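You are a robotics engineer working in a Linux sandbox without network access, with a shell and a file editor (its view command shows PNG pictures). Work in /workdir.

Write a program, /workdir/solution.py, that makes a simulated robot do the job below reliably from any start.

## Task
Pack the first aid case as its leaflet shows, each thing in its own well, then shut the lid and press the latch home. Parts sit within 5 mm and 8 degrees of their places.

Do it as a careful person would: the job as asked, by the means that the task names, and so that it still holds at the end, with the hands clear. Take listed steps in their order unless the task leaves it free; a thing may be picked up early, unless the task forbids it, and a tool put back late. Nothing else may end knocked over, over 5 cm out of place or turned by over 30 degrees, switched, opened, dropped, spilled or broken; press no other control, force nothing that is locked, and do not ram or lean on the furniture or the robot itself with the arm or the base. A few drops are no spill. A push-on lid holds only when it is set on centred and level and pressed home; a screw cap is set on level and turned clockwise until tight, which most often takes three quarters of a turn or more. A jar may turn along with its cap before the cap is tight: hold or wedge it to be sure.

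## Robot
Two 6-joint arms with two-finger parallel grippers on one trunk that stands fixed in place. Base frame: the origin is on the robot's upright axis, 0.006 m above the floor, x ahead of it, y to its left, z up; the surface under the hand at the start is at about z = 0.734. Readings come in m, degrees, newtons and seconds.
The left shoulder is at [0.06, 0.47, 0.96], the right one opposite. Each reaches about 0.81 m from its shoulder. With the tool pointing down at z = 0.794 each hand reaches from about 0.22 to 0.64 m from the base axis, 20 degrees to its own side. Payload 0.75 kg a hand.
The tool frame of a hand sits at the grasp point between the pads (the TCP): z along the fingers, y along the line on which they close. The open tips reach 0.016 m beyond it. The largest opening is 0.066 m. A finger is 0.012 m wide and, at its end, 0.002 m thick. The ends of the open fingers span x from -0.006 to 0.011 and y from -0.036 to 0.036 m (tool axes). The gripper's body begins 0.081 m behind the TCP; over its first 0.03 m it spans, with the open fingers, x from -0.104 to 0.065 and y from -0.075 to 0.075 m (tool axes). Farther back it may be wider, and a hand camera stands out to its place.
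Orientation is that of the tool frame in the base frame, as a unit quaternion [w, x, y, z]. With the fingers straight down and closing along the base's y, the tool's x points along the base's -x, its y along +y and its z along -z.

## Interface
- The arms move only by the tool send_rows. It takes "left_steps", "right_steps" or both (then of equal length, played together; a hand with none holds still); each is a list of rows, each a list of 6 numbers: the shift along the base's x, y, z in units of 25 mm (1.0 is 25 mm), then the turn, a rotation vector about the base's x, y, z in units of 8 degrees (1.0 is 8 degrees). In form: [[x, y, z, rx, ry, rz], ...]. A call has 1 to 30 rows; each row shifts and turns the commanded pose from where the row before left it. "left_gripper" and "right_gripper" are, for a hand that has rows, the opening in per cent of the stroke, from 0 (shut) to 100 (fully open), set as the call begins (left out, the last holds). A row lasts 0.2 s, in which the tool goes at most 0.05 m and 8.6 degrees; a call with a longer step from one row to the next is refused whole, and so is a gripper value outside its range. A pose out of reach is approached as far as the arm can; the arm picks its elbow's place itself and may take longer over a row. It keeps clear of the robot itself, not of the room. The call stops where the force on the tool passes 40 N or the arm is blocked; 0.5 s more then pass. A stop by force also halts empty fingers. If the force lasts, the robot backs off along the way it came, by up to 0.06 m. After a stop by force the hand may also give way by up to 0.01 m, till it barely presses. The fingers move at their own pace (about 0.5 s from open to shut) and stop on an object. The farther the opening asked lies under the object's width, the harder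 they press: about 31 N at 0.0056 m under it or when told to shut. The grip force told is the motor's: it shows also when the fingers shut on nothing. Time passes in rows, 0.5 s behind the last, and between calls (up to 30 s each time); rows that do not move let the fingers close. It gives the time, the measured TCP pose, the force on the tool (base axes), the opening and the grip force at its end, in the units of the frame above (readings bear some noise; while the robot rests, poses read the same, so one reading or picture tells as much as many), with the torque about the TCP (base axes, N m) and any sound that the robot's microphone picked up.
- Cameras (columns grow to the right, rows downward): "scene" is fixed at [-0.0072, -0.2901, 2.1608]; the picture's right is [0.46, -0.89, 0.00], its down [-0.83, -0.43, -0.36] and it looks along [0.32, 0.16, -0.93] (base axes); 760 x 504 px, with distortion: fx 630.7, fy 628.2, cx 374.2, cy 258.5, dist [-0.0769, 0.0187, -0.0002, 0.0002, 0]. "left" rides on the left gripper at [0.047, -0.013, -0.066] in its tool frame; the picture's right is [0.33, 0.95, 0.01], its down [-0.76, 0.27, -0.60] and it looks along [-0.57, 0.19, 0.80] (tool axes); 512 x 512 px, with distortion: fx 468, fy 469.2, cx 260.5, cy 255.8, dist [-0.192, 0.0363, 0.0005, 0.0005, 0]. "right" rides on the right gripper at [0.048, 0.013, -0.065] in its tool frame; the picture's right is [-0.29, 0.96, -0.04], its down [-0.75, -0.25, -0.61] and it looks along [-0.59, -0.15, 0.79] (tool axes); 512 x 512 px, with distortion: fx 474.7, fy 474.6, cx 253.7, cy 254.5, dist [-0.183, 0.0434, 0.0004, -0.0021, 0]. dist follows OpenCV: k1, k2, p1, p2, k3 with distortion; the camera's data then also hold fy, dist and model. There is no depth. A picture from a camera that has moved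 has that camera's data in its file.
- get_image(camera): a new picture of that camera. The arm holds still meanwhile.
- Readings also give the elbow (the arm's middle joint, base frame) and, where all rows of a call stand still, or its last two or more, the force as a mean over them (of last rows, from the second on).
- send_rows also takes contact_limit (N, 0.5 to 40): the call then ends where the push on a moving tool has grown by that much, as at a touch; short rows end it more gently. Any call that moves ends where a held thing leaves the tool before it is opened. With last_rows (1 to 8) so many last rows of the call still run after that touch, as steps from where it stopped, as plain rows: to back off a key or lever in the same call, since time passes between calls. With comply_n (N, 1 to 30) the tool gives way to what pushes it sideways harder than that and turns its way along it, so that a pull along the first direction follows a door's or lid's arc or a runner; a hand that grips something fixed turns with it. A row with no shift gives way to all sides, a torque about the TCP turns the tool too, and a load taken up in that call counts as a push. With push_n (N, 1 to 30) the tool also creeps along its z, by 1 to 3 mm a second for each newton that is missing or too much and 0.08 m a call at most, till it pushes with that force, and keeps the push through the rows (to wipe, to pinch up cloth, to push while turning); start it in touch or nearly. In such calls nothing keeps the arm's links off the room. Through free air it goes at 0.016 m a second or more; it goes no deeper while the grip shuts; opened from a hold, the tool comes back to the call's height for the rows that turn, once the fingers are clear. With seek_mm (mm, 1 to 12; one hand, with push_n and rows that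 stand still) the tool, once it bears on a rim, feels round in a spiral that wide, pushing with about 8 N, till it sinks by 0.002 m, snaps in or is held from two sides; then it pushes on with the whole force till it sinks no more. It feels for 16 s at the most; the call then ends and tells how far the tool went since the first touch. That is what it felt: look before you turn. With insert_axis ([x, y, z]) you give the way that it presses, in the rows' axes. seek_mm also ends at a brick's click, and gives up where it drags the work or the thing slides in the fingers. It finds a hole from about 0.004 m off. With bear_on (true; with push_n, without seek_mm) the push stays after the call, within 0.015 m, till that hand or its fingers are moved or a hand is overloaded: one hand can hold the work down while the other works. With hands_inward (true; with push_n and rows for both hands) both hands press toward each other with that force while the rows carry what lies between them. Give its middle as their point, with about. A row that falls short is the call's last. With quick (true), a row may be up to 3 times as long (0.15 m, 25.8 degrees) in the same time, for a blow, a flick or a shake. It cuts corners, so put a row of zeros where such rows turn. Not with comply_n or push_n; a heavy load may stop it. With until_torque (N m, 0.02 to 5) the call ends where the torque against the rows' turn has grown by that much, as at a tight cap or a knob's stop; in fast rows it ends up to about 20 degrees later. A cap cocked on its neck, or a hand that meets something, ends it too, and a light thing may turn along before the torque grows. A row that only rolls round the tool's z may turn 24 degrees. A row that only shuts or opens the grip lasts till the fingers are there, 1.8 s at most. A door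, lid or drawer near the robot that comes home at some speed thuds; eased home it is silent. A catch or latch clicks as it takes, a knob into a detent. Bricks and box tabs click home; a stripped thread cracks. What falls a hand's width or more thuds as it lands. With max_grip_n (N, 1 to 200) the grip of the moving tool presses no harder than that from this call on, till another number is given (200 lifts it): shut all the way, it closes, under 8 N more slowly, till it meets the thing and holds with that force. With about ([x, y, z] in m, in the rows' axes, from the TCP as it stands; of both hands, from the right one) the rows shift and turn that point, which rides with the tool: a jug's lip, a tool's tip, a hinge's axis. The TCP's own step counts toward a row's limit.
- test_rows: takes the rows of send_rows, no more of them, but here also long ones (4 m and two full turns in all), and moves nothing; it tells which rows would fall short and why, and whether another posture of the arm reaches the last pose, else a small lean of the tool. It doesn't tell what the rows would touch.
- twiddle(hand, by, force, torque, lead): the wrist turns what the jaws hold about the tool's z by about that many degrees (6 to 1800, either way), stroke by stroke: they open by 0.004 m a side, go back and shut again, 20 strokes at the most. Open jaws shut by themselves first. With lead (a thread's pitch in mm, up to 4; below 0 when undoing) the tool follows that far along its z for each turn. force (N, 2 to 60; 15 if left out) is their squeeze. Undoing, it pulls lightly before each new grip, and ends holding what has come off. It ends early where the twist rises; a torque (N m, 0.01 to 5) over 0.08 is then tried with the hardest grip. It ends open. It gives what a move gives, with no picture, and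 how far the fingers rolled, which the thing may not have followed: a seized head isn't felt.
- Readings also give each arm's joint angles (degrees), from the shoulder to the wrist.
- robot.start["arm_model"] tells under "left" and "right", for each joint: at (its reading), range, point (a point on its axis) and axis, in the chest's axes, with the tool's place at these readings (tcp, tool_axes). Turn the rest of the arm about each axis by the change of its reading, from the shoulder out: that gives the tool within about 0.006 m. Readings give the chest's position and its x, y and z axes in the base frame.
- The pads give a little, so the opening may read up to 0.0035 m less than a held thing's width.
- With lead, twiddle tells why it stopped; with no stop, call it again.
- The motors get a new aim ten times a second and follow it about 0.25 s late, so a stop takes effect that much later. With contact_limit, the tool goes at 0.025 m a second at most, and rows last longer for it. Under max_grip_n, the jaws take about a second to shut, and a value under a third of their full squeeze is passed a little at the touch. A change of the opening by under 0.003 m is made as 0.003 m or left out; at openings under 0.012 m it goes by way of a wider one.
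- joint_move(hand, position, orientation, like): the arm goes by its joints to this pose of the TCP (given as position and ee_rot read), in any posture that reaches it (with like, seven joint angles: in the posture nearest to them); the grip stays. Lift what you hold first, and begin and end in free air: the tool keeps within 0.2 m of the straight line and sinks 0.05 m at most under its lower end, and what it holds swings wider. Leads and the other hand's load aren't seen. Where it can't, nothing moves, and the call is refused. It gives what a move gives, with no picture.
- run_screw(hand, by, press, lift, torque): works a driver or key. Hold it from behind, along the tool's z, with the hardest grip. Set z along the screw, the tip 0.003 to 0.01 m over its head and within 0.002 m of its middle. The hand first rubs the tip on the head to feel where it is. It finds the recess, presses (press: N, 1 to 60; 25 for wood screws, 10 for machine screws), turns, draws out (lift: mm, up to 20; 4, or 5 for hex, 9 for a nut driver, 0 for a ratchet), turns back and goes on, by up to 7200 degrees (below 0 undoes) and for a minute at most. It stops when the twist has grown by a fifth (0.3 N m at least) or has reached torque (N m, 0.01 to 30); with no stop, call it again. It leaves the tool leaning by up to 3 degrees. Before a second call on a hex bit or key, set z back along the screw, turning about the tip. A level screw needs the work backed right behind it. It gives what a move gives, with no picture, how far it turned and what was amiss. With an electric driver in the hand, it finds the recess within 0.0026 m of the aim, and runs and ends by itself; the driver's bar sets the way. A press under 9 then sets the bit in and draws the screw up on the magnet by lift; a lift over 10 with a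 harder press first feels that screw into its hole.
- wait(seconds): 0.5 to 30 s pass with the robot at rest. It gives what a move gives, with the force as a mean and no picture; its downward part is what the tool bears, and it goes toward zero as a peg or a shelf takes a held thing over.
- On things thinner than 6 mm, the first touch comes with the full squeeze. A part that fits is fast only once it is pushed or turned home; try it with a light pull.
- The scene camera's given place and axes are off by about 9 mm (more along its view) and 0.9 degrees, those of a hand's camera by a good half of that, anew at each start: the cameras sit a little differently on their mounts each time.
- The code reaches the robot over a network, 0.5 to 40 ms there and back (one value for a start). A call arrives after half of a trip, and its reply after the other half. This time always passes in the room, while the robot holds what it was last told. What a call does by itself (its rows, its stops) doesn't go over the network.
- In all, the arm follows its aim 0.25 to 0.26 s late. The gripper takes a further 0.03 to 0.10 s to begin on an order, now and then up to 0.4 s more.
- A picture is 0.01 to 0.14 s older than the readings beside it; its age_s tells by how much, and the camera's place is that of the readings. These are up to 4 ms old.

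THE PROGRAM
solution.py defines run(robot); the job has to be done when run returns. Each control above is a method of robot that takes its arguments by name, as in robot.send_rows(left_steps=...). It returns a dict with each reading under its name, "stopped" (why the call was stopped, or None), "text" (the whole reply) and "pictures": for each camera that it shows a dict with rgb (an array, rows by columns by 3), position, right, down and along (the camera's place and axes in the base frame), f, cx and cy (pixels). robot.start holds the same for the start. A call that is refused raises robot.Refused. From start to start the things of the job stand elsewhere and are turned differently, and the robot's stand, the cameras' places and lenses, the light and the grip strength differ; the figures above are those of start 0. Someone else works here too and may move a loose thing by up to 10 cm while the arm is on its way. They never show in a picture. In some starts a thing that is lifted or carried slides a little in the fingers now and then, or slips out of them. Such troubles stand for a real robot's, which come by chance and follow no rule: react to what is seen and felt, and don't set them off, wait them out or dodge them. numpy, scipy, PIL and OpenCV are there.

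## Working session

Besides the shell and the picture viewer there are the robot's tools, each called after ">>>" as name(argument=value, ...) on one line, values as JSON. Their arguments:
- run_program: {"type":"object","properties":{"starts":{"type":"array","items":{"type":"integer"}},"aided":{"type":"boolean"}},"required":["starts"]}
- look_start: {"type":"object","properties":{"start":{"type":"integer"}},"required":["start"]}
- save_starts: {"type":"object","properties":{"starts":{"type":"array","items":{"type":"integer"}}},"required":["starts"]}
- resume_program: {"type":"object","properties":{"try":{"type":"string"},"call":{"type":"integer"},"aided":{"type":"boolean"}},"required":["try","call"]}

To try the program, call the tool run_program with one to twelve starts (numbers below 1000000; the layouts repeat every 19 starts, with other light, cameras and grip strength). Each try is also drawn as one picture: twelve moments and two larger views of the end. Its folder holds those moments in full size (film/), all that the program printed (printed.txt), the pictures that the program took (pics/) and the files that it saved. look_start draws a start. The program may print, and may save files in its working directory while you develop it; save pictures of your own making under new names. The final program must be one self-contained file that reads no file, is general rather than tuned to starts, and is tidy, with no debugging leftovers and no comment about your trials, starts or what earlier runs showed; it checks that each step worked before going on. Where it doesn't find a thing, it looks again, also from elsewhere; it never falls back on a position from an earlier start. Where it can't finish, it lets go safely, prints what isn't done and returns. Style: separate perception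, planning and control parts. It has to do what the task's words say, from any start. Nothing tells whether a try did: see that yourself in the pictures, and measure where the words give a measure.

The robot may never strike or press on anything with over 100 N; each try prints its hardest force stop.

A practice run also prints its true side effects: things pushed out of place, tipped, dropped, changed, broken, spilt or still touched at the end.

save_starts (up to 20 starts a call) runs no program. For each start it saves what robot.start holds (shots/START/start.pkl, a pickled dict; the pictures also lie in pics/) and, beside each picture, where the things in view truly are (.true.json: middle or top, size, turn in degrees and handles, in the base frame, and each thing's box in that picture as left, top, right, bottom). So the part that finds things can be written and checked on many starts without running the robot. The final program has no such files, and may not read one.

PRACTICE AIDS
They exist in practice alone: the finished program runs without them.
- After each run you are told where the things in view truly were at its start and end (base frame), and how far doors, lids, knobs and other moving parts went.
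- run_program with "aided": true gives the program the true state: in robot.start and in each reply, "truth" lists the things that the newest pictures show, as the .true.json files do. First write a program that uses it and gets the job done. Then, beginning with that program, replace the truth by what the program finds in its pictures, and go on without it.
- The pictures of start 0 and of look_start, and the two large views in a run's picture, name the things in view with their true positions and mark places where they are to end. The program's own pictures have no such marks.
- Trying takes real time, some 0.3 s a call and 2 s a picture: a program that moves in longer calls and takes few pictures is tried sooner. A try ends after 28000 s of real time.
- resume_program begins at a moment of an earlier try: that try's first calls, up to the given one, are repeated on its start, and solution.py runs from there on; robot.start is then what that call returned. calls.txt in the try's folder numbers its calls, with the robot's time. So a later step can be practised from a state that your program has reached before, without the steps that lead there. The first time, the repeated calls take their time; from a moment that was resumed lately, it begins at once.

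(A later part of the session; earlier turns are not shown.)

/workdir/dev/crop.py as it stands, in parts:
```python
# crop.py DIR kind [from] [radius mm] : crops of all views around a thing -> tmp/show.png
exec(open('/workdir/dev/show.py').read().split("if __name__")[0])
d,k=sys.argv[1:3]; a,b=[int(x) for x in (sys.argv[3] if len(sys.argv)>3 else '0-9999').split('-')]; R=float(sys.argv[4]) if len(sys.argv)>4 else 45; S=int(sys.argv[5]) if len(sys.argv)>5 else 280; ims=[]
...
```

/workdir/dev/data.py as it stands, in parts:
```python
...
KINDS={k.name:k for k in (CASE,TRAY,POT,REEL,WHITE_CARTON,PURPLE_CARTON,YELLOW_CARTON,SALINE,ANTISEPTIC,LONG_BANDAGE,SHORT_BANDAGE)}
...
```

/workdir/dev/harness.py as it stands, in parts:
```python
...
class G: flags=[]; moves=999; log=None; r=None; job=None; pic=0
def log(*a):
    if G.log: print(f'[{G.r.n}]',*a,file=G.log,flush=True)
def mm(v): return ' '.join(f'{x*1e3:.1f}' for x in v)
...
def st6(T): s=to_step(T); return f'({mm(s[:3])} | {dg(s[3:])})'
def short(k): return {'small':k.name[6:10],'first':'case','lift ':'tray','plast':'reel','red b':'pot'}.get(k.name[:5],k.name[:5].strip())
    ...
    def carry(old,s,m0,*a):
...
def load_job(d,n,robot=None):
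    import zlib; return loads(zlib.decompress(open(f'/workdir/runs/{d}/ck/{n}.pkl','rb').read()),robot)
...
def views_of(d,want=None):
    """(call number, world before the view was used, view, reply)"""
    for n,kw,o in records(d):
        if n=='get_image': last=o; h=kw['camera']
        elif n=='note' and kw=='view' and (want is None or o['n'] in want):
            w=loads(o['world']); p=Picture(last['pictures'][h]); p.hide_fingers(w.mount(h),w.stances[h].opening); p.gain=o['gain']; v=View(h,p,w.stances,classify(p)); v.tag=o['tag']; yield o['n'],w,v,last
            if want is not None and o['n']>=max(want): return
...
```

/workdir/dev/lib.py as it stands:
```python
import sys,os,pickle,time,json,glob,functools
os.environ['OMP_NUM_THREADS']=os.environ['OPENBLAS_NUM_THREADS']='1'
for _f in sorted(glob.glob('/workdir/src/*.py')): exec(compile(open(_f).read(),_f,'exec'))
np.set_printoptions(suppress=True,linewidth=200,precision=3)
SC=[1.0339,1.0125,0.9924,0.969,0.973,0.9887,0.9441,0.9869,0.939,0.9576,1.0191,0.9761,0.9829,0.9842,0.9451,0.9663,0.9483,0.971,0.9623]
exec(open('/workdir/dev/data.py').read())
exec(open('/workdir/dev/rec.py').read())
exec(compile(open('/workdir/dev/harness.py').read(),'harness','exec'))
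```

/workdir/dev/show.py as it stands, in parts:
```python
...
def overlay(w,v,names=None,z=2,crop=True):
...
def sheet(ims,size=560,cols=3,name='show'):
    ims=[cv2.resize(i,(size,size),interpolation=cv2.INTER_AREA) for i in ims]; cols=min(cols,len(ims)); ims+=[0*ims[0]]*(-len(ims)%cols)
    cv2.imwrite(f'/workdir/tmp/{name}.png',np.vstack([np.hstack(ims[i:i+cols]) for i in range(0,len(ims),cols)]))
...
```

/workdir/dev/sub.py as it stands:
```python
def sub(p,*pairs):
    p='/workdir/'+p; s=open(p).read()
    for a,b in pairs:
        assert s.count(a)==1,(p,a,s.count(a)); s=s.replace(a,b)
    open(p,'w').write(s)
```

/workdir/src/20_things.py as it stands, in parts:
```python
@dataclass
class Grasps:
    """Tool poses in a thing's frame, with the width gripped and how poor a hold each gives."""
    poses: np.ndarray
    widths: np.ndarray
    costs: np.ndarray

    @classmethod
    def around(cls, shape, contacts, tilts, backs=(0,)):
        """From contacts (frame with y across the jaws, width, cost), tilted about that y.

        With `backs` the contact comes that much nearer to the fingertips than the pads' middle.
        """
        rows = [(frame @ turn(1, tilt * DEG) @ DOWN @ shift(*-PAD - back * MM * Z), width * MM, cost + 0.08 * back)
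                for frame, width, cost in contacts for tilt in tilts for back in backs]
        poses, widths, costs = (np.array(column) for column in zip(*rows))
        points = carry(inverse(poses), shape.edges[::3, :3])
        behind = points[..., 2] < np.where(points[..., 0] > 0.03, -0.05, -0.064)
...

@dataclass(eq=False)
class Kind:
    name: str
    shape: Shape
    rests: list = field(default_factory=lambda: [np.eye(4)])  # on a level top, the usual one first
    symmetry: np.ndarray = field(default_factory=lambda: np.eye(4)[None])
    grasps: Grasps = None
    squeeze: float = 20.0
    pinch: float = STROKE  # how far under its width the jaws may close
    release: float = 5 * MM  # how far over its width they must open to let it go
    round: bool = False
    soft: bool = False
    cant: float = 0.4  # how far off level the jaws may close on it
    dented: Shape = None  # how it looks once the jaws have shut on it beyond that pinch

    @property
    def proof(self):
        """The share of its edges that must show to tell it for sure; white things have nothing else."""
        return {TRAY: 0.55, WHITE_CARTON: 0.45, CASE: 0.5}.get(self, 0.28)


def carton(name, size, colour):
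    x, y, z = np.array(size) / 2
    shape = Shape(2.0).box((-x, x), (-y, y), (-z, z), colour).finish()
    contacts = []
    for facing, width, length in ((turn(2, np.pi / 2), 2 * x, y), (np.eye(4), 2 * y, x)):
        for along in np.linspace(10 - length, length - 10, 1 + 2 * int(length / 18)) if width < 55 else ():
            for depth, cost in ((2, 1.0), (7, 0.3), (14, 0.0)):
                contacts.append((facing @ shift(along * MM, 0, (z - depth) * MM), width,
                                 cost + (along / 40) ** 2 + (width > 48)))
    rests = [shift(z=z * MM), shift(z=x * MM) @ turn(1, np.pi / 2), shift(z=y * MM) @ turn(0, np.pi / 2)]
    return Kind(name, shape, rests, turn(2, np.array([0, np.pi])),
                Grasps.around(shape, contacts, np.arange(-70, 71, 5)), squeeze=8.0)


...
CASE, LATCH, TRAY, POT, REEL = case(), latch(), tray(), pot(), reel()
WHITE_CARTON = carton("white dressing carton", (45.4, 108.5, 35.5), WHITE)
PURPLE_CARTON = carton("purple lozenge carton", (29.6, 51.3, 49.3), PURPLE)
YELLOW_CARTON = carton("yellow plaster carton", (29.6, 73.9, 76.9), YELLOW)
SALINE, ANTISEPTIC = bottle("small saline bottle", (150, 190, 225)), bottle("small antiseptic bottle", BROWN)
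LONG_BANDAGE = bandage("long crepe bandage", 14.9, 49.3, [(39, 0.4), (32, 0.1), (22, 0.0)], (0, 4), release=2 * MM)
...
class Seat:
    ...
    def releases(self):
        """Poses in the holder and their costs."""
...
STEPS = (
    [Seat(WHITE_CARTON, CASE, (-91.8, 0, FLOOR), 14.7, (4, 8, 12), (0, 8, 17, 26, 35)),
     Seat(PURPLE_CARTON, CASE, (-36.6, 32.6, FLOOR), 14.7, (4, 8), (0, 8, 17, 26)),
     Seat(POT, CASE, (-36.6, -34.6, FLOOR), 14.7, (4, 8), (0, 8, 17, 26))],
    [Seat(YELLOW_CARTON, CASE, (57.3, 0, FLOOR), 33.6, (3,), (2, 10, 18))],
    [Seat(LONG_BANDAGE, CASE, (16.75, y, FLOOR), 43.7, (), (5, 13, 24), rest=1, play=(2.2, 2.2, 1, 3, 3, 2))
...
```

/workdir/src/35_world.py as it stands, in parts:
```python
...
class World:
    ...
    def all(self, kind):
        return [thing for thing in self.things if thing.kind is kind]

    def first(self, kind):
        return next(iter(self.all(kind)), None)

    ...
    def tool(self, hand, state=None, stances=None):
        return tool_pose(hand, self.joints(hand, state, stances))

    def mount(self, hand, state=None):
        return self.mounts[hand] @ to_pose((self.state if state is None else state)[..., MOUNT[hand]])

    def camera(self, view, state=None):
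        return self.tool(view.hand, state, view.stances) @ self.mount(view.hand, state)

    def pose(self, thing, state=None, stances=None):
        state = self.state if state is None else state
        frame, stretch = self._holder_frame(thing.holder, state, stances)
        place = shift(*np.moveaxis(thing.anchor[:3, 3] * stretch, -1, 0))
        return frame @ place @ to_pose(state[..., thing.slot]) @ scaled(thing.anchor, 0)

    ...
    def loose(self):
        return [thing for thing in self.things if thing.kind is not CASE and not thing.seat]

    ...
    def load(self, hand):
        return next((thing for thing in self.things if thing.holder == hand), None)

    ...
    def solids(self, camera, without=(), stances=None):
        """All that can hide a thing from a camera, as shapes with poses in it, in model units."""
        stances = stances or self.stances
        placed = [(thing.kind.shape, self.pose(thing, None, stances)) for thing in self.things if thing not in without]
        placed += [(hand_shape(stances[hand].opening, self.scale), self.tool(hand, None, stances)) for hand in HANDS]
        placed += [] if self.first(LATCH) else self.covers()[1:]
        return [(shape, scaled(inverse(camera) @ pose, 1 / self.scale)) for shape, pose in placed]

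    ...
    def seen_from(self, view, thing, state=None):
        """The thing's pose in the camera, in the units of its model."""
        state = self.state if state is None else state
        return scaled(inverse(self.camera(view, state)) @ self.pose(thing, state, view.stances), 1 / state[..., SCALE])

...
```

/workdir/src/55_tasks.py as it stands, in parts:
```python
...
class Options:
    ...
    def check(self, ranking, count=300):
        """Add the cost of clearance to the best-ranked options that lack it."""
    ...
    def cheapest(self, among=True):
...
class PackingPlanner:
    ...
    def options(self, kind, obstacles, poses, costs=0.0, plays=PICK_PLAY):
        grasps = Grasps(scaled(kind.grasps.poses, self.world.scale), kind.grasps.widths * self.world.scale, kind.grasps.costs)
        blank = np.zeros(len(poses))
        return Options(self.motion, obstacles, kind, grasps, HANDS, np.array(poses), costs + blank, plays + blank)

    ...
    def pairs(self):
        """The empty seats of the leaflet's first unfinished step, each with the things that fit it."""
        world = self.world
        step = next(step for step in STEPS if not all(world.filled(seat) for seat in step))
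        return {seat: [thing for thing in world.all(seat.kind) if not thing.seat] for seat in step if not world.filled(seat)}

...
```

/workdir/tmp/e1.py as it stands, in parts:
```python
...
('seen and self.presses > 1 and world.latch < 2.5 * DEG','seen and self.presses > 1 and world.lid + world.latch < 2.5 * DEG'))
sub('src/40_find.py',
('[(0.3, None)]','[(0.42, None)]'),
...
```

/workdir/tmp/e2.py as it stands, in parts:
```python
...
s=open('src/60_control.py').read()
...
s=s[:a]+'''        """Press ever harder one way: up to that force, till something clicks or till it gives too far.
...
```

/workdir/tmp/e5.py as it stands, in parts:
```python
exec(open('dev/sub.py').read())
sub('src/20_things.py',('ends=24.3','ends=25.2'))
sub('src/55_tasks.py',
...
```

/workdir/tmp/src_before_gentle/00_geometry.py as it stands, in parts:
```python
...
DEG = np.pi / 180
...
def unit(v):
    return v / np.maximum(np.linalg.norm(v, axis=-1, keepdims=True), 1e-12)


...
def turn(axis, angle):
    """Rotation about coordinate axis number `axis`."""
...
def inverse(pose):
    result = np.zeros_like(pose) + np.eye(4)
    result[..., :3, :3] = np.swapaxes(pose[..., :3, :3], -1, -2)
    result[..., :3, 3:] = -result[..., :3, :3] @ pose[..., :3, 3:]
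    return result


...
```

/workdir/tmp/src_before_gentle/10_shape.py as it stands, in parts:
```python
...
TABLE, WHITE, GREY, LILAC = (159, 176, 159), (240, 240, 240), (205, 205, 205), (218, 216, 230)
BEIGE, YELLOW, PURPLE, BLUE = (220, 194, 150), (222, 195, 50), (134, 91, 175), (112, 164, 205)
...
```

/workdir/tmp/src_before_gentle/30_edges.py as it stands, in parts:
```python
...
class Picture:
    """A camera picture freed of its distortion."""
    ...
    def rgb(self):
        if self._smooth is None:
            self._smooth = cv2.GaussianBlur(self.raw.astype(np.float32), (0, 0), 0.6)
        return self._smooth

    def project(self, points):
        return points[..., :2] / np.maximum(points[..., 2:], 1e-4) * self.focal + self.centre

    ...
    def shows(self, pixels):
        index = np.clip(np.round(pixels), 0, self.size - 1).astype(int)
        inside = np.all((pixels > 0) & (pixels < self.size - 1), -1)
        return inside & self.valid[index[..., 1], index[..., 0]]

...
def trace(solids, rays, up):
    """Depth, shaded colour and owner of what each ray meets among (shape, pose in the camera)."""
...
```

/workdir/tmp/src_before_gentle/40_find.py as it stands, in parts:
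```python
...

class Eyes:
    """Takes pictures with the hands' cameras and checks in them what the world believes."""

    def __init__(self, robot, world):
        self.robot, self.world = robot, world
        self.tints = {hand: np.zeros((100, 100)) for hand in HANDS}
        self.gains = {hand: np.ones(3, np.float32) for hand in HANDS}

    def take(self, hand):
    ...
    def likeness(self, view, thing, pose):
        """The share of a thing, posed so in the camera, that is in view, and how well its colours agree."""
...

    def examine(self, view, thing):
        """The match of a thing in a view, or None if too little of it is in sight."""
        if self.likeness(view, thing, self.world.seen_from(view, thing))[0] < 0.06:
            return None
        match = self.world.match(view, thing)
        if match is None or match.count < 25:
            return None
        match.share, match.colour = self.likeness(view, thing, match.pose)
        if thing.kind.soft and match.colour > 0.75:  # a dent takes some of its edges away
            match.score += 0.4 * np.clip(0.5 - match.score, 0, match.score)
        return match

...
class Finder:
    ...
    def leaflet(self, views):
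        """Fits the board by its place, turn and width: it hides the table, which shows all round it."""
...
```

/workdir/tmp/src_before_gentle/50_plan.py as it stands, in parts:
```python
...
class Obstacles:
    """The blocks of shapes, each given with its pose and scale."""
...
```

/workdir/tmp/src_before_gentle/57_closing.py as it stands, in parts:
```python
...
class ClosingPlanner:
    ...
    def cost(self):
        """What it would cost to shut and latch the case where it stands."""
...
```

```bash
cd /workdir && grep -n "class Picture" -A48 src/30_edges.py | grep -n "def \|self\.[a-z]* *[,=]" | cut -c1-170; grep -n "def seen_from" -A4 src/35_world.py; cat > dev/faces.py <<'E'
exec(open('/workdir/dev/lib.py').read())
# collect rectified carton faces from recorded runs (believed pose, only while the carton is truly untumbled)
out=[]
for d in sys.argv[1:]:
    for n,w,v,o in views_of(d):
        if n>330: break
        E=Eyes(None,w)
        for t in w.things:
            if t.kind not in(WHITE_CARTON,PURPLE_CARTON,YELLOW_CARTON) or t.holder is not None or t.astray: continue
            P=w.seen_from(v,t)
            if np.linalg.norm(P[:3,3])>.4 or E.likeness(v,t,P)[0]<.7: continue
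            m=E.examine(v,t)
            if not m or m.score<.3: continue
            out.append(dict(d=d,n=n,kind=t.kind.name,pose=m.pose,up=w.pose(t)[2,:3],pic=o['pictures'][v.hand],opening=w.stances[v.hand].opening,mount=w.mount(v.hand)))
pickle.dump(out,open('tmp/faces_%s.pkl'%sys.argv[1],'wb')); print(len(out))
E
(python3 dev/faces.py 060_start3811 060_start3812 060_start3813 060_start3814 060_start3815 060_start3816 060_start3818 & python3 dev/faces.py 048_start1011 048_start1012 048_start1015 048_start1016 048_start1017 048_start1024; wait) 2>&1 | tail -4
cat > dev/faces2.py <<'E'
exec(open('/workdir/dev/lib.py').read())
import glob
D=[x for f in sorted(glob.glob('tmp/faces_0*.pkl')) for x in pickle.load(open(f,'rb'))]
FACES={'+x':(X,Y,-Z),'-x':(-X,-Y,-Z),'+y':(Y,-X,-Z),'-y':(-Y,X,-Z),'+z':(Z,Y,X)}
def rect(x,f,res=3.):
    k=KINDS[x['kind']]; n,r,dn=FACES[f]; h=k.shape.half; P=x['pose']; c=carry(P,(n*h)[None])[0]; cos=-unit(c)@P[:3,:3]@n
    W,H=int(2e3*abs(r@h)*res),int(2e3*abs(dn@h)*res); g=np.stack(np.meshgrid(np.linspace(-1,1,W),np.linspace(-1,1,H)),-1)
    return cos,np.linalg.norm(c),lambda:cv2.remap(x['pic']['rgb'],Picture(x['pic']).project(carry(P,((n+g[...,:1]*r+g[...,1:]*dn)*h).reshape(-1,3))).reshape(H,W,2).astype(np.float32),None,cv2.INTER_CUBIC)
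if len(sys.argv)>1 and sys.argv[1]=='sheet':
    S=np.zeros((1000,1500,3),np.uint8); y=0
    for k,res in((PURPLE_CARTON,3),(YELLOW_CARTON,2.2),(WHITE_CARTON,1.6)):
        for row in range(2):
            x0=0; hh=0
            for f in FACES:
                c=sorted([(rect(x,f,res),x['d']) for x in D if x['kind']==k.name and x['up'][2]>.9],key=lambda r:-r[0][0]**3/r[0][1]); c=list({d:r for r,d in c[::-1]}.values()); c.sort(key=lambda r:-r[0]**3/r[1])
                for r in c[2*row:2*row+2]: im=r[2](); S[y:y+im.shape[0],x0:x0+im.shape[1]]=im; x0+=im.shape[1]+6; hh=max(hh,im.shape[0])
            y+=hh+6
    cv2.imwrite('tmp/show.png',S[:y,:,::-1])
E
python3 dev/faces2.py sheet
```

```text
4:23-    def __init__(self, data):
7:26-        self.size = np.array([width, height]) + 2 * margin
8:27-        self.focal = float(data["f"])
9:28-        self.centre = np.array([data["cx"], data["cy"]]) + margin
11:30-        ideal = np.array([[self.focal, 0, self.centre[0]], [0, self.focal, self.centre[1]], [0, 0, 1]])
14:33-        self.raw = cv2.remap(np.ascontiguousarray(data["rgb"]), u, v, cv2.INTER_CUBIC,
16:35-        self.valid = (u > 1) & (u < width - 2) & (v > 1) & (v < height - 2)
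17:36-        self.gain = np.ones(3, np.float32)
21:40-    def rgb(self):
26:45-    def project(self, points):
29:48-    def rays(self, pixels):
33:52-    def shows(self, pixels):
38:57-    def fingers(self, mount, opening, margin):
48:67-    def hide_fingers(self, mount, opening):
49:68-        dark = (self.rgb.max(-1) < 62) & (np.ptp(self.rgb, axis=-1) < 14) & self.fingers(mount, opening, 30)
239:    def seen_from(self, view, thing, state=None):
240-        """The thing's pose in the camera, in the units of its model."""
241-        state = self.state if state is None else state
242-        return scaled(inverse(self.camera(view, state)) @ self.pose(thing, state, view.stances), 1 / state[..., SCALE])
243-
89
82
```

View /workdir/tmp/show.png

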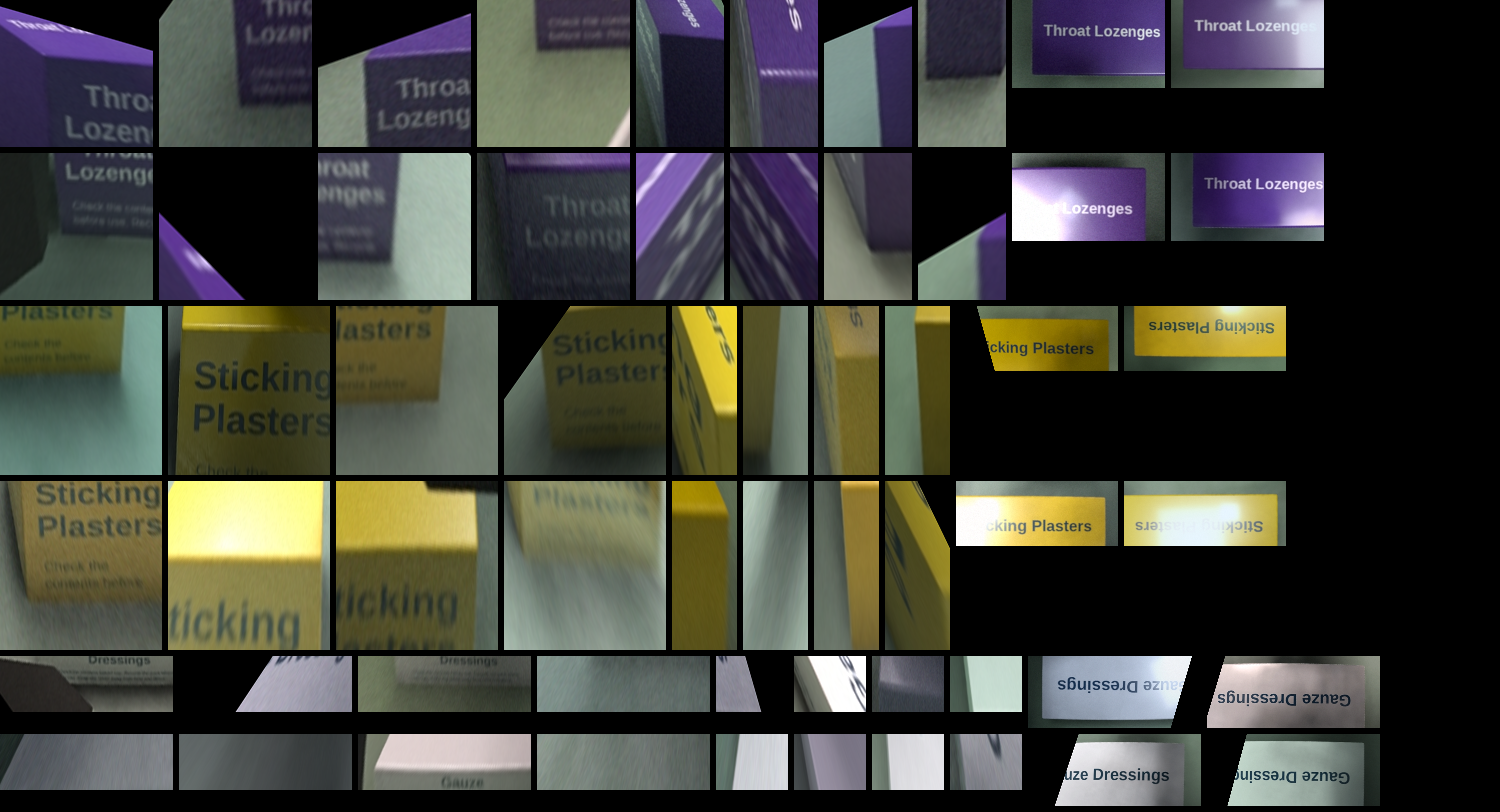

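```bash
cd /workdir && sed -i "s/cv2.remap(x\['pic'\]\['rgb'\],/cv2.remap(Picture(x['pic']).raw.astype(np.uint8),/" dev/faces2.py && python3 dev/faces2.py sheet; sed -n 40,56p src/30_edges.py; sed -n 219,243p src/70_job.py
```

```text
    def rgb(self):
        if self._smooth is None:
            self._smooth = cv2.GaussianBlur(self.raw.astype(np.float32), (0, 0), 0.6)
        return self._smooth

    def project(self, points):
        return points[..., :2] / np.maximum(points[..., 2:], 1e-4) * self.focal + self.centre

    def rays(self, pixels):
        flat = (pixels - self.centre) / self.focal
        return np.concatenate([flat, np.ones_like(flat[..., :1])], -1)

    def shows(self, pixels):
        index = np.clip(np.round(pixels), 0, self.size - 1).astype(int)
        inside = np.all((pixels > 0) & (pixels < self.size - 1), -1)
        return inside & self.valid[index[..., 1], index[..., 0]]


    def make_sure(self, things):
        world, waiting = self.world, sorted(things, key=lambda thing: self.world.pose(thing)[1, 3])
        doubted = []
        while waiting:
            first = waiting[0]
            place = world.pose(first)[:3, 3]
            group = [thing for thing in waiting
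                     if np.linalg.norm(world.pose(thing)[:3, 3] - place) < 0.15 and first not in doubted]
            hand = HANDS[int(place[1] < 0)]
            self.hands.park(other_hand(hand))
            view = self.hands.look_at(hand, np.vstack([world.points(thing, most=20) for thing in group + [first]]), 0.26)
            if view:
                self.eyes.confirm(view, world.first(CASE))
                waiting = [thing for thing in waiting if not self.eyes.certain(view, thing)]
            if first in waiting and first in doubted:
                waiting.remove(first)
                world.things.remove(first)
            doubted.append(first)


class Packer:
    """Carries out single moves of things."""

    def __init__(self, world, hands, eyes, planner):
```

View /workdir/tmp/show.png

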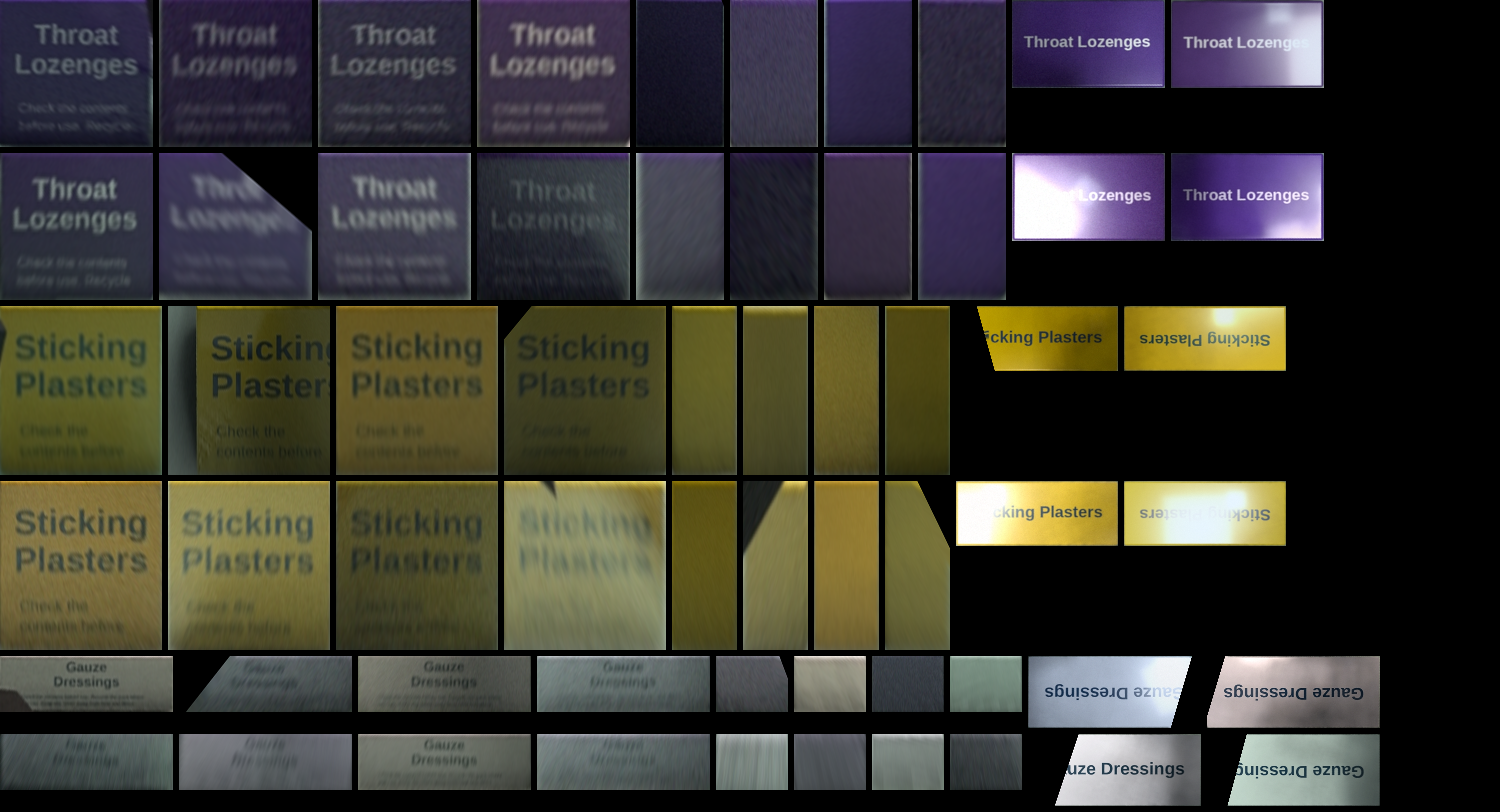

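```bash
cd /workdir && cp -r src tmp/src_before_print && python3 - <<'E'
exec(open('dev/sub.py').read())
sub('src/20_things.py',
("""    dented: Shape = None""","""    prints: list = field(default_factory=list)
    lookalikes: np.ndarray = None  # turns that hardly change its outline, so that only its print tells them apart
    dented: Shape = None"""),
("""@dataclass(eq=False)
class Kind:""","""@dataclass
class Print:
    \"\"\"A printed face: a grid of points on it, and whether ink makes each lighter (1) or darker (-1).\"\"\"
    normal: np.ndarray
    points: np.ndarray
    ink: np.ndarray

    @classmethod
    def of_lines(cls, half, normal, up, lines, shade):
        \"\"\"On a box; the lines run along y, with half length, bottom and top in shares of the half face.\"\"\"
        u, v = np.meshgrid(np.linspace(-0.9, 0.9, 40), np.linspace(-0.88, 0.88, 40))
        ink = sum((np.abs(u) < length) & (v > bottom) & (v < top) for length, bottom, top in lines)
        return cls(normal, (normal + u[..., None] * Y + v[..., None] * up) * half, shade * ink.astype(float))


@dataclass(eq=False)
class Kind:"""),
("def carton(name, size, colour):","def carton(name, size, colour, title, shade):"),
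("""    return Kind(name, shape, rests, turn(2, np.array([0, np.pi])),
                Grasps.around(shape, contacts, np.arange(-70, 71, 5)), squeeze=8.0)
""","""    prints = [Print.of_lines(shape.half, *face, shade) for face in ((X, Z, title), (-X, Z, title), (Z, X, [(0.82, -0.18, 0.18)]))]
    return Kind(name, shape, rests, turn(2, np.array([0, np.pi])), Grasps.around(shape, contacts, np.arange(-70, 71, 5)),
                squeeze=8.0, prints=prints, lookalikes=turn(0, np.arange(0, 360, 90 if abs(y - z) < 3 else 180) * DEG))
"""),
("(45.4, 108.5, 35.5), WHITE)","(45.4, 108.5, 35.5), WHITE, [(0.24, 0.42, 0.78), (0.38, -0.1, 0.26)], -1)"),
("(29.6, 51.3, 49.3), PURPLE)","(29.6, 51.3, 49.3), PURPLE, [(0.56, 0.39, 0.64), (0.8, -0.02, 0.22)], 1)"),
("(29.6, 73.9, 76.9), YELLOW)","(29.6, 73.9, 76.9), YELLOW, [(0.8, 0.36, 0.62), (0.8, -0.08, 0.18)], -1)"))
sub('src/40_find.py',
("""    def examine(self, view, thing):""","""    def legibility(self, view, thing, pose):
        \"\"\"How well the view shows the print of a thing, if it is posed so in the camera.\"\"\"
        picture, total = view.picture, 0.0
        others = self.world.solids(self.world.camera(view), [thing], view.stances)
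        for face in thing.kind.prints:
            points = carry(pose, face.points.reshape(-1, 3))
            pixels, facing = picture.project(points), -unit(points.mean(0)) @ pose[:3, :3] @ face.normal
            seen = picture.shows(pixels) & (points[:, 2] < trace(others, points / points[:, 2:], Z)[0])
            if facing < 0.2 or seen.mean() < 0.4:
                continue
            seen, pixels = seen.reshape(face.ink.shape).astype(float), pixels.reshape(*face.ink.shape, 2).astype(np.float32)
            brightness = np.log(cv2.remap(picture.rgb[..., 1], pixels, None, cv2.INTER_LINEAR) + 10.0)
            a, b = (unit(detail(image, seen).ravel()) for image in (brightness, face.ink))
            total += max(a @ b, 0) ** 2 * seen.mean()
        return total

    def examine(self, view, thing):"""),
("""class Eyes:""","""def detail(image, seen):
    \"\"\"The part of an image that is seen, without its grain and its shading.\"\"\"
    fine, coarse = (cv2.GaussianBlur(image * seen, (0, 0), size) / (cv2.GaussianBlur(seen, (0, 0), size) + 1e-6) for size in (1.5, 4))
    return (fine - coarse) * seen


class Eyes:"""))
E
cat > dev/t_print.py <<'E'
exec(open('/workdir/dev/lib.py').read())
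R=[]
for d in sys.argv[1:]:
    for n,w,v,o in views_of(d):
        if n>440: break
        E=Eyes(None,w)
        for t in w.things:
            if not t.kind.prints or t.holder is not None or t.astray: continue
            m=E.examine(v,t)
            if not m or m.score<.3 or m.share<.5: continue
            s=np.array([E.legibility(v,t,m.pose@T) for T in t.kind.lookalikes]); R.append((short(t.kind),s[0]-s[1:].max(),np.linalg.norm(m.pose[:3,3])))
            if s[0]-s[1:].max()<-.05: print(d,n,short(t.kind),s.round(2),w.pose(t)[2,:3].round(1),round(R[-1][2],2))
for k in('white','purpl','yello'):
    a=np.array([r[1] for r in R if r[0]==k and r[2]<.38]); print(k,len(a),np.percentile(a,[0,5,25,50,75]).round(2))
E
(python3 dev/t_print.py 060_start3811 060_start3812 060_start3813 060_start3814 060_start3815 060_start3816 060_start3818 > tmp/a.txt 2>&1 & python3 dev/t_print.py 048_start1011 048_start1012 048_start1015 048_start1016 048_start1017 048_start1024 > tmp/b.txt 2>&1; wait); grep -c 3812 tmp/a.txt; grep 3812 tmp/a.txt | awk 'NR%3==0' | head -8;  grep -v 3812 tmp/a.txt | tail -20; tail tmp/b.txt
```

```text
17
060_start3812 90 purpl [0.  0.  0.  1.3] [0. 1. 0.] 0.55
060_start3812 110 purpl [0.01 0.   0.   0.65] [0. 1. 0.] 0.5
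060_start3812 177 purpl [0.   0.   0.   1.23] [0. 1. 0.] 0.5
060_start3812 219 purpl [0.   0.   0.   1.23] [0. 1. 0.] 0.72
060_start3812 397 purpl [0.   0.   0.03 0.24] [0. 1. 0.] 0.45
white 30 [0.24 0.26 0.45 0.65 0.72]
purpl 35 [-1.2  -0.47  0.43  0.64  0.74]
yello 30 [0.   0.   0.22 0.43 0.78]
white 25 [0.22 0.37 0.45 0.71 0.76]
purpl 34 [0.   0.07 0.39 0.62 0.74]
yello 37 [0.   0.12 0.43 0.58 0.73]
```

```bash
cd /workdir && cat > dev/t_stuck.py <<'E'
exec(open('/workdir/dev/lib.py').read())
def why(job,t,seat):
    w,P=job.world,job.planner; print(short(t.kind),mm(w.pose(t)[:3,3]-[0,0,w.table]),w.pose(t)[2,:3].round(2),'up',w.pose(t)[:3,2].round(2))
    gaps={o:np.linalg.norm(w.points(t)[:,None]-w.points(o),axis=-1).min() for o in w.loose() if o is not t}; near=sorted(gaps,key=gaps.get)[:3]; print([(short(o.kind),round(gaps[o]*1e3)) for o in near])
    for c in range(4):
        O=P.options(t.kind,Obstacles.around(w,[t]+near[:c]),[w.pose(t)]); k=O.cheapest(); print(' pick without',c,len(O.cost),None if k is None else (O.cost[k].round(1),O.hand[k],st6(inverse(w.pose(t))@O.tool[k])))
    O=P.options(t.kind,Obstacles.around(w,[t]),*P.releases(seat)); n=len(O.cost); O.check(O.cost,10**6); ok=np.isfinite(O.cost); k=O.cheapest()
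    print(' seat',n,ok.sum(),None if k is None else (O.cost[k].round(1),O.hand[k]),'tilts',np.unique((np.arccos(-O.tool[ok,2,2])/DEG/5).round()*5))
job=load_job('060_start3816',260); w=job.world; why(job,w.first(PURPLE_CARTON),STEPS[0][1])
job=load_job('060_start3815',359); w=job.world; (seat,(t,)),=job.planner.pairs().items(); why(job,t,seat); print(seat.foot,st6(w.pose(w.first(CASE))))
E
time python3 dev/t_stuck.py; grep -h "MOVE" runs/060_start3815/log.txt | cut -c1-100
```

```text
purpl 356.6 -406.2 13.5 [-1.  0.  0.] up [-1.    0.01  0.  ]
[('tray', 23), ('reel', 74), ('reel', 136)]
 pick without 0 37 None
 pick without 1 37 None
 pick without 2 37 None
 pick without 3 37 None
 seat 28733 2190 (np.float64(4.1), np.int64(0)) tilts [ 0.  5. 10. 15. 20. 25. 30. 35. 40. 45. 50. 55. 60.]
long 719.5 -288.4 12.9 [-1.  0.  0.] up [-0.02 -1.    0.  ]
[('reel', 87), ('tray', 166), ('reel', 298)]
 pick without 0 0 None
 pick without 1 0 None
 pick without 2 0 None
 pick without 3 0 None
 seat 18598 11059 (np.float64(0.6), np.int64(1)) tilts [ 0.  5. 10. 15. 20. 25. 30. 35. 40. 45. 50. 55. 60. 65. 70. 75.]
(16.75, -51.35, 4.0) (378.1 -29.4 741.6 | -0.0 -0.0 -91.6)
[75] MOVE purpl r spot c1 grip (0.0 -3.8 15.2 | -119.3 -119.3 -15.7) cpu 119
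[99] MOVE long r spot c6 grip (-7.1 0.0 -44.5 | -90.0 -0.0 -155.9) cpu 122
[123] MOVE tray r spot c3 grip (-2.9 0.0 23.8 | 179.8 -0.0 7.9) cpu 126
[147] MOVE case r spot c2 grip (-6.2 -5.6 66.4 | -104.1 -104.1 -37.9) cpu 129
[164] MOVE white r seat c7 grip (0.0 2.4 20.9 | -127.3 127.3 0.0) cpu 185
[192] MOVE purpl r seat c5 grip (0.0 -4.2 21.6 | -116.4 -116.4 -20.5) cpu 192
[216] MOVE pot r seat c4 grip (2.9 -2.5 19.4 | -56.7 -155.7 -7.5) cpu 200
[241] MOVE yello l seat c3 grip (-0.0 -4.6 27.7 | -113.4 -113.4 -25.1) cpu 205
[273] MOVE long r seat c4 grip (-5.1 0.0 46.1 | -0.0 135.0 0.0) cpu 211
[321] MOVE long l seat c8 grip (-9.7 -1.7 -39.0 | -5.9 67.3 8.8) cpu 221
real	0m4.571s
user	0m4.403s
sys	0m0.160s
```

```bash
cd /workdir && sed -n 259,460p src/55_tasks.py
```

```text
                    width, seat, options.cost[k])

    def placing(self, thing, width, goal):
        """Where to let go of a held thing, given how it sits in the hand; None if it can't be done."""
        grasp = Grasps(inverse(self.world.in_hand(thing))[None], np.array([width]), np.zeros(1))
        options = Options(self.motion, Obstacles.around(self.world), thing.kind, grasp, [thing.holder], *self.releases(goal))
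        k = options.cheapest()
        return None if k is None else options.tool[k] @ self.world.in_hand(thing)


class CasePlanner:
    """Decides whether the case should be slid to where its wells and the things are easier to reach."""

    def __init__(self, world, packing, closing):
        self.world, self.packing, self.closing = world, packing, closing
        self.wrists, self.facing = {}, None

    def _wrists(self, seat):
        """Places of the wrist in the case's frame from which a seat can be filled, with their costs."""
        if seat not in self.wrists:
            world, grasps = self.world, seat.kind.grasps
            grasps = Grasps(scaled(grasps.poses, world.scale), grasps.widths * world.scale, grasps.costs)
            poses, costs, _ = self.packing.releases(seat)
            placed = [(CASE.shape, world.within(CASE, np.eye(4)))] + world.covers()
            placed += [(other.kind.shape, world.seat_pose(other)) for other in SEATS[:SEATS.index(seat)]]
            obstacles = Obstacles([(shape, pose, world.scale) for shape, pose in placed])
            _, grasp, tool, _ = tool_choices(seat.kind, grasps, np.array(seat.kind.rests[:1]))
            picking = np.full(len(grasps.poses), np.inf)
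            np.minimum.at(picking, grasp, (np.arccos(np.minimum(-tool[:, 2, 2], 1)) / (45 * DEG)) ** 4)
            pose, grasp, tool, cost = tool_choices(seat.kind, grasps, poses)
            cost = cost + costs[pose] + grasps.costs[grasp] + picking[grasp]
            some = np.argsort(cost + self.packing.motion.random.uniform(0, 25, len(cost)))[:7000]
            tool, cost, widths = tool[some], cost[some], grasps.widths[grasp[some]]
            for width in np.unique(widths):
                body = Body(world, "left", width + seat.kind.release, limbs=False)
                cost[widths == width] += tightness(obstacles.clearance(body, tool[widths == width, None]))
            order = np.argsort(cost)[:np.isfinite(cost).sum()]
            wrists = (inverse(placed[0][1]) @ tool[order] @ shift(z=-WRIST))[:, :3, 3]
            keep = np.unique(np.round(wrists / 0.02), axis=0, return_index=True)[1]
            self.wrists[seat] = wrists[keep], cost[order][keep]
        return self.wrists[seat]

    @staticmethod
    def _reaching_costs(hand, poses, wrists, costs):
        """With the case at each of the poses, the cost of the best place for the wrist that is in reach."""
        span = np.linalg.norm(carry(poses, wrists) + 0.03 * Z - SHOULDER[hand], axis=-1)
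        return (costs + np.exp(np.minimum(span - 0.588, 0.1) / 0.008)).min(1, initial=HOPELESS)

    def _placing_costs(self, thing, seat, poses):
        """Roughly what it would cost to fill a seat with the case at each of the poses."""
        best = np.full(len(poses), HOPELESS)
        for hand in HANDS:
            fetch = np.linalg.norm((self.world.pose(thing)[:3, 3] - SHOULDER[hand])[:2])
            best = np.minimum(best, self._reaching_costs(hand, poses, *self._wrists(seat))
                              + SET_DOWN * np.clip((fetch - 0.62) / 0.1, 0, 1))
        return best

    def _closing_costs(self, poses):
        """Roughly what it would cost to hold the lid down and press the latch."""
        ways = unit(self.packing.motion.random.normal(size=(400, 3)))

        def touching(hand, point, push):
            good = ways[(ways @ push > 0.4) & (ways[:, 2] < 0)]
            return self._reaching_costs(hand, poses, point - (WRIST + TIP[2]) * good, 6 * (1 - good @ unit(push - 0.5 * Z)))

        return np.min([touching(hand, 0.09 * Z - 0.13 * Y, Y) + touching(other_hand(hand), 0.12 * Z, -Z) for hand in HANDS], 0)

    def _picking_costs(self, thing, gone, bulk, shifts):
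        """What it would cost to take up a thing after each of the case's shifts."""
        world, skews = self.world, self.packing.skews(thing)
        options = self.packing.options(thing.kind, Obstacles.around(world, gone), [world.pose(thing), *skews],
                                       np.r_[0, [SKEWED] * len(skews)])
        options.check(options.cost, 1500)
        order = np.argsort(options.cost)
        order = order[options.checked[order] & np.isfinite(options.cost[order])]
        order = order[np.sort(np.unique(np.round(options.q[order] / (15 * DEG)), axis=0, return_index=True)[1])]
        best = np.full(len(shifts), HOPELESS)
        for k in np.r_[order[:20], thin_out(order[20:], 40)]:
            hand, worse = HANDS[options.hand[k]], best > options.cost[k] + 0.5
            gap = bulk.clearance(Body(world, hand, options.opening[k]),
                                 inverse(shifts[worse, None]) @ link_frames(hand, options.q[k]))
            best[worse] = np.minimum(best[worse], options.cost[k] + tightness(gap - 4 * MM))
        return best

    def _shapes(self):
        world = self.world
        return [(shape, pose, world.scale) for shape, pose in [(CASE_BULK, world.within(CASE, np.eye(4)))] + world.covers()]

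    def _ways(self):
        """Slides that keep the case on the table and off the walls, with their costs; the first is none."""
        world, here = self.world, self.world.within(CASE, np.eye(4))
        self.facing = heading(here[:3, 0]) if self.facing is None else self.facing
        dx, dy, spin = np.c_[np.zeros(3), np.mgrid[-0.22:0.09:0.02, -0.24:0.25:0.02, -24:25:12].reshape(3, -1)]
        spin = np.r_[0, wrap(self.facing + spin[1:] * DEG - heading(here[:3, 0]))]
        steps = np.c_[np.c_[dx, dy, 0 * dx] @ here[:3, :3], 0 * dx, 0 * dx, spin]
        ways = here @ to_pose(np.linspace(0, 1, 7)[:, None] * steps[:, None]) @ inverse(here)
        outline = np.vstack([carry(pose, thin_out(shape.skin, 60) * scale) for shape, pose, scale in self._shapes()])
        fixed = Obstacles.around(world, world.things)
        holds = self.packing.options(CASE, Obstacles.around(world, world.loose()), [here])
        holds.check(holds.cost, 3000)
        wrists, shoulders = (holds.tool @ shift(z=-WRIST))[:, :3, 3], np.array(list(SHOULDER.values()))[holds.hand]
        free = [k for k, way in enumerate(ways) if np.linalg.norm(steps[k]) > 0.015
                and np.any(np.isfinite(holds.cost) & (self._prying(steps[k], holds) < 1)
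                           & (np.linalg.norm(carry(way[-1], wrists) - shoulders, axis=1) < 0.595))
                and fixed.room(carry(way[2::2], outline)).min() > 0.025
                and carry(inverse(world.desk) @ way[-1], outline[:60])[:, 0].min() > 0.02 - DESK[0]]
        return ways[[0] + free], np.r_[0, (SLIDE + 15 * np.hypot(dx, dy) + 0.06 * np.abs(spin) / DEG)[free]]

    def _estimates(self, ways, urgent):
        """Roughly what packing would cost after each slide, and which things must first make room."""
        world, blocking, helps = self.world, {}, not urgent or LID in urgent
        bulk, goals = Obstacles(self._shapes()), ways[:, -1] @ world.within(CASE, np.eye(4))
        total = risk(self._closing_costs(goals) / 2)
        gone = [thing for thing in world.things if thing.kind is CASE or thing.seat]
        for seat in (seat for seat in SEATS if not world.filled(seat)):
            thing = next(thing for thing in world.all(seat.kind) if thing not in gone)
            gone.append(thing)
            points = world.points(thing, most=30)
            gaps = np.array([bulk.distances(carry(inverse(way), points)).min((1, 2)) for way in ways])
            picking = self._picking_costs(thing, gone + world.all(seat.kind), bulk, ways[:, -1])
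            picking[(gaps < np.minimum(gaps[:, :1] - 3 * MM, [0.012] * 6 + [0.03])).any(1)] = np.inf
            clearing = picking[0] + SET_DOWN if picking[0] < HOPELESS else np.inf
            blocking[thing], picking = picking > clearing, np.minimum(picking, clearing)
            placing = self._placing_costs(thing, seat, goals)
            total = total + risk(np.minimum(picking + placing, np.maximum(picking, HOPELESS)))
            helps = helps | ((seat in urgent) & (np.maximum(picking, placing) < HOPELESS))
        return np.where(helps, total, np.inf), blocking

    def _rehearse(self, way, blockers, urgent, limit):
        """The cost of all work that is left, planned in full, and the moves that make the slide."""
        world, case, moves = self.world, self.world.first(CASE), []
        reserved = [(shape, step @ pose, scale) for shape, pose, scale in self._shapes() for step in way[2::2]]
        for thing in blockers + [case] * (not np.allclose(way[-1], np.eye(4))):
            moves.append(self._slide(case, way[::3] @ world.pose(case)) if thing is case else self.packing.aside(thing, reserved))
            if not moves[-1]:
                return np.inf, []
            world.put(thing, moves[-1].goal, np.zeros(6))
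        closing = self.closing.cost()
        if (closing == np.inf) if LID in urgent else (urgent and not self.packing.packing_move()):
            return np.inf, []
        total = sum(risk(move.cost) for move in moves) + risk(min(closing, HOPELESS / 2))
        for seat in SEATS:
            if total < limit and not world.filled(seat):
                alike = [thing for thing in world.all(seat.kind) if not thing.seat]
                move = next(filter(None, (self.packing.towards(thing, seat, alike) for thing in alike)), None)
                thing, total = (move.thing, total + risk(move.cost)) if move else (alike[0], total + risk(HOPELESS))
                world.put(thing, world.seat_pose(seat), np.zeros(6), world.first(seat.holder))
                thing.seat = seat
        return total, moves

    def moves(self, urgent=()):
        """Moves that clear the way and slide the case; none if it is best left where it is.

        One of the urgent seats, or the lid if that is named, must be within reach afterwards.
        """
        ways, efforts = self._ways()
        estimates, blocking = self._estimates(ways, urgent)
        corners = carry(ways[:, -1] @ self.world.within(CASE, np.eye(4)), np.array([0.13 * X, -0.13 * X]))
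        least, best = np.inf, []
        for attempt in range(25):
            k = (estimates + efforts).argmin()
            if estimates[k] == np.inf or (attempt >= 6 and least < estimates[k] + 10 * attempt):
                break
            with self.world.supposing():
                blockers = [thing for thing in blocking if blocking[thing][k]]
                cost, moves = self._rehearse(ways[k], blockers, urgent, least - efforts[k])
            if cost + efforts[k] < least:
                least, best = cost + efforts[k], moves
            similar = np.linalg.norm(corners - corners[k], axis=-1).max(1) < 0.035 + 0.02 * (cost == np.inf)
            estimates[1:][similar[1:]] = estimates[k] = np.inf
        return best

    def _prying(self, step, holds):
        """How hard the case's friction twists the jaws in each of the holds; at 1 they are about to give."""
        lever = CASE_SPAN ** 2 * step[5] - np.cross(carry(inverse(holds.poses[0]), holds.tool[:, :3, 3]), step[:3])[:, 2]
        weight = 1 + np.mean([self.world.filled(seat) for seat in SEATS])
        strength = np.where(holds.width > WEDGED, 0.045, 0.095)
        return weight * np.abs(lever) / np.linalg.norm([*step[:2], CASE_SPAN * step[5]]) / strength

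    def _slide(self, case, poses):
        """The hold by which one hand can slide the case through the poses."""
        options = self.packing.options(CASE, Obstacles.around(self.world), poses)
        options.check(np.where(options.pose == 0, options.cost, np.inf), 2000)
        options.obstacles = Obstacles.around(self.world, [thing for thing in self.world.things if thing is case or thing.seat])
        options.check(np.where(np.isin(options.hold, options.hold[(options.pose == 0) & np.isfinite(options.cost)]),
                               0, np.inf), 4000)
        table = np.full((len(poses), options.holds), np.inf)
        table[options.pose, options.hold] = options.cost
        prying = self._prying(to_step(inverse(poses[0]) @ poses[-1]), options)
        ranking = np.where((options.pose == 0) & (prying < 1.05), table.max(0)[options.hold] + 2 * prying ** 2, np.inf)
        if not np.isfinite(ranking).any():
            return None
        k = ranking.argmin()
        grip = inverse(poses[0]) @ options.tool[k]
        return Move(case, HANDS[options.hand[k]], grip, grip, options.width[k], poses[-1], ranking[k])
```

```bash
cd /workdir && cat > tmp/t.py <<'E'
__name__='x'
exec(open('dev/show.py').read())
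ims=[]
for n,w,v,o in views_of('060_start3815'):
    if n>75: break
    E=Eyes(None,w); L=w.all(LONG_BANDAGE)
    if not L: continue
    ms=[E.examine(v,t) for t in L]; print(n,[(mm(w.pose(t)[:2,3]),m and (round(m.score,2),round(m.colour,2),round(m.share,2))) for t,m in zip(L,ms) if m].__str__().replace('np.float64',''))
    if any(m and m.share>.6 and w.pose(t)[0,3]>.7 for t,m in zip(L,ms)): ims.append(overlay(w,v,['long'],2,False))
print('leaflet',st6(w.leaflet[1]),w.leaflet[0].half)
sheet(ims[:3],480)
E
python3 tmp/t.py
```

```text
58 []
60 []
62 [('713.7 -290.4', ((0.27), (0.96), (1.0)))]
64 [('713.7 -290.4', ((0.24), (0.78), (1.0)))]
66 [('713.7 -290.4', ((0.31), (0.86), (1.0)))]
68 [('406.2 64.3', ((0.48), (0.99), (1.0)))]
71 [('597.7 311.9', ((0.54), (0.99), (0.41))), ('406.2 63.1', ((0.47), (0.97), (0.78)))]
73 [('597.7 311.9', ((0.47), (0.99), (1.0)))]
75 [('596.6 313.8', ((0.46), (0.96), (0.43)))]
leaflet (703.2 -357.0 739.6 | -1.0 -62.0 -1.7) [0.155 0.207 0.002]
```

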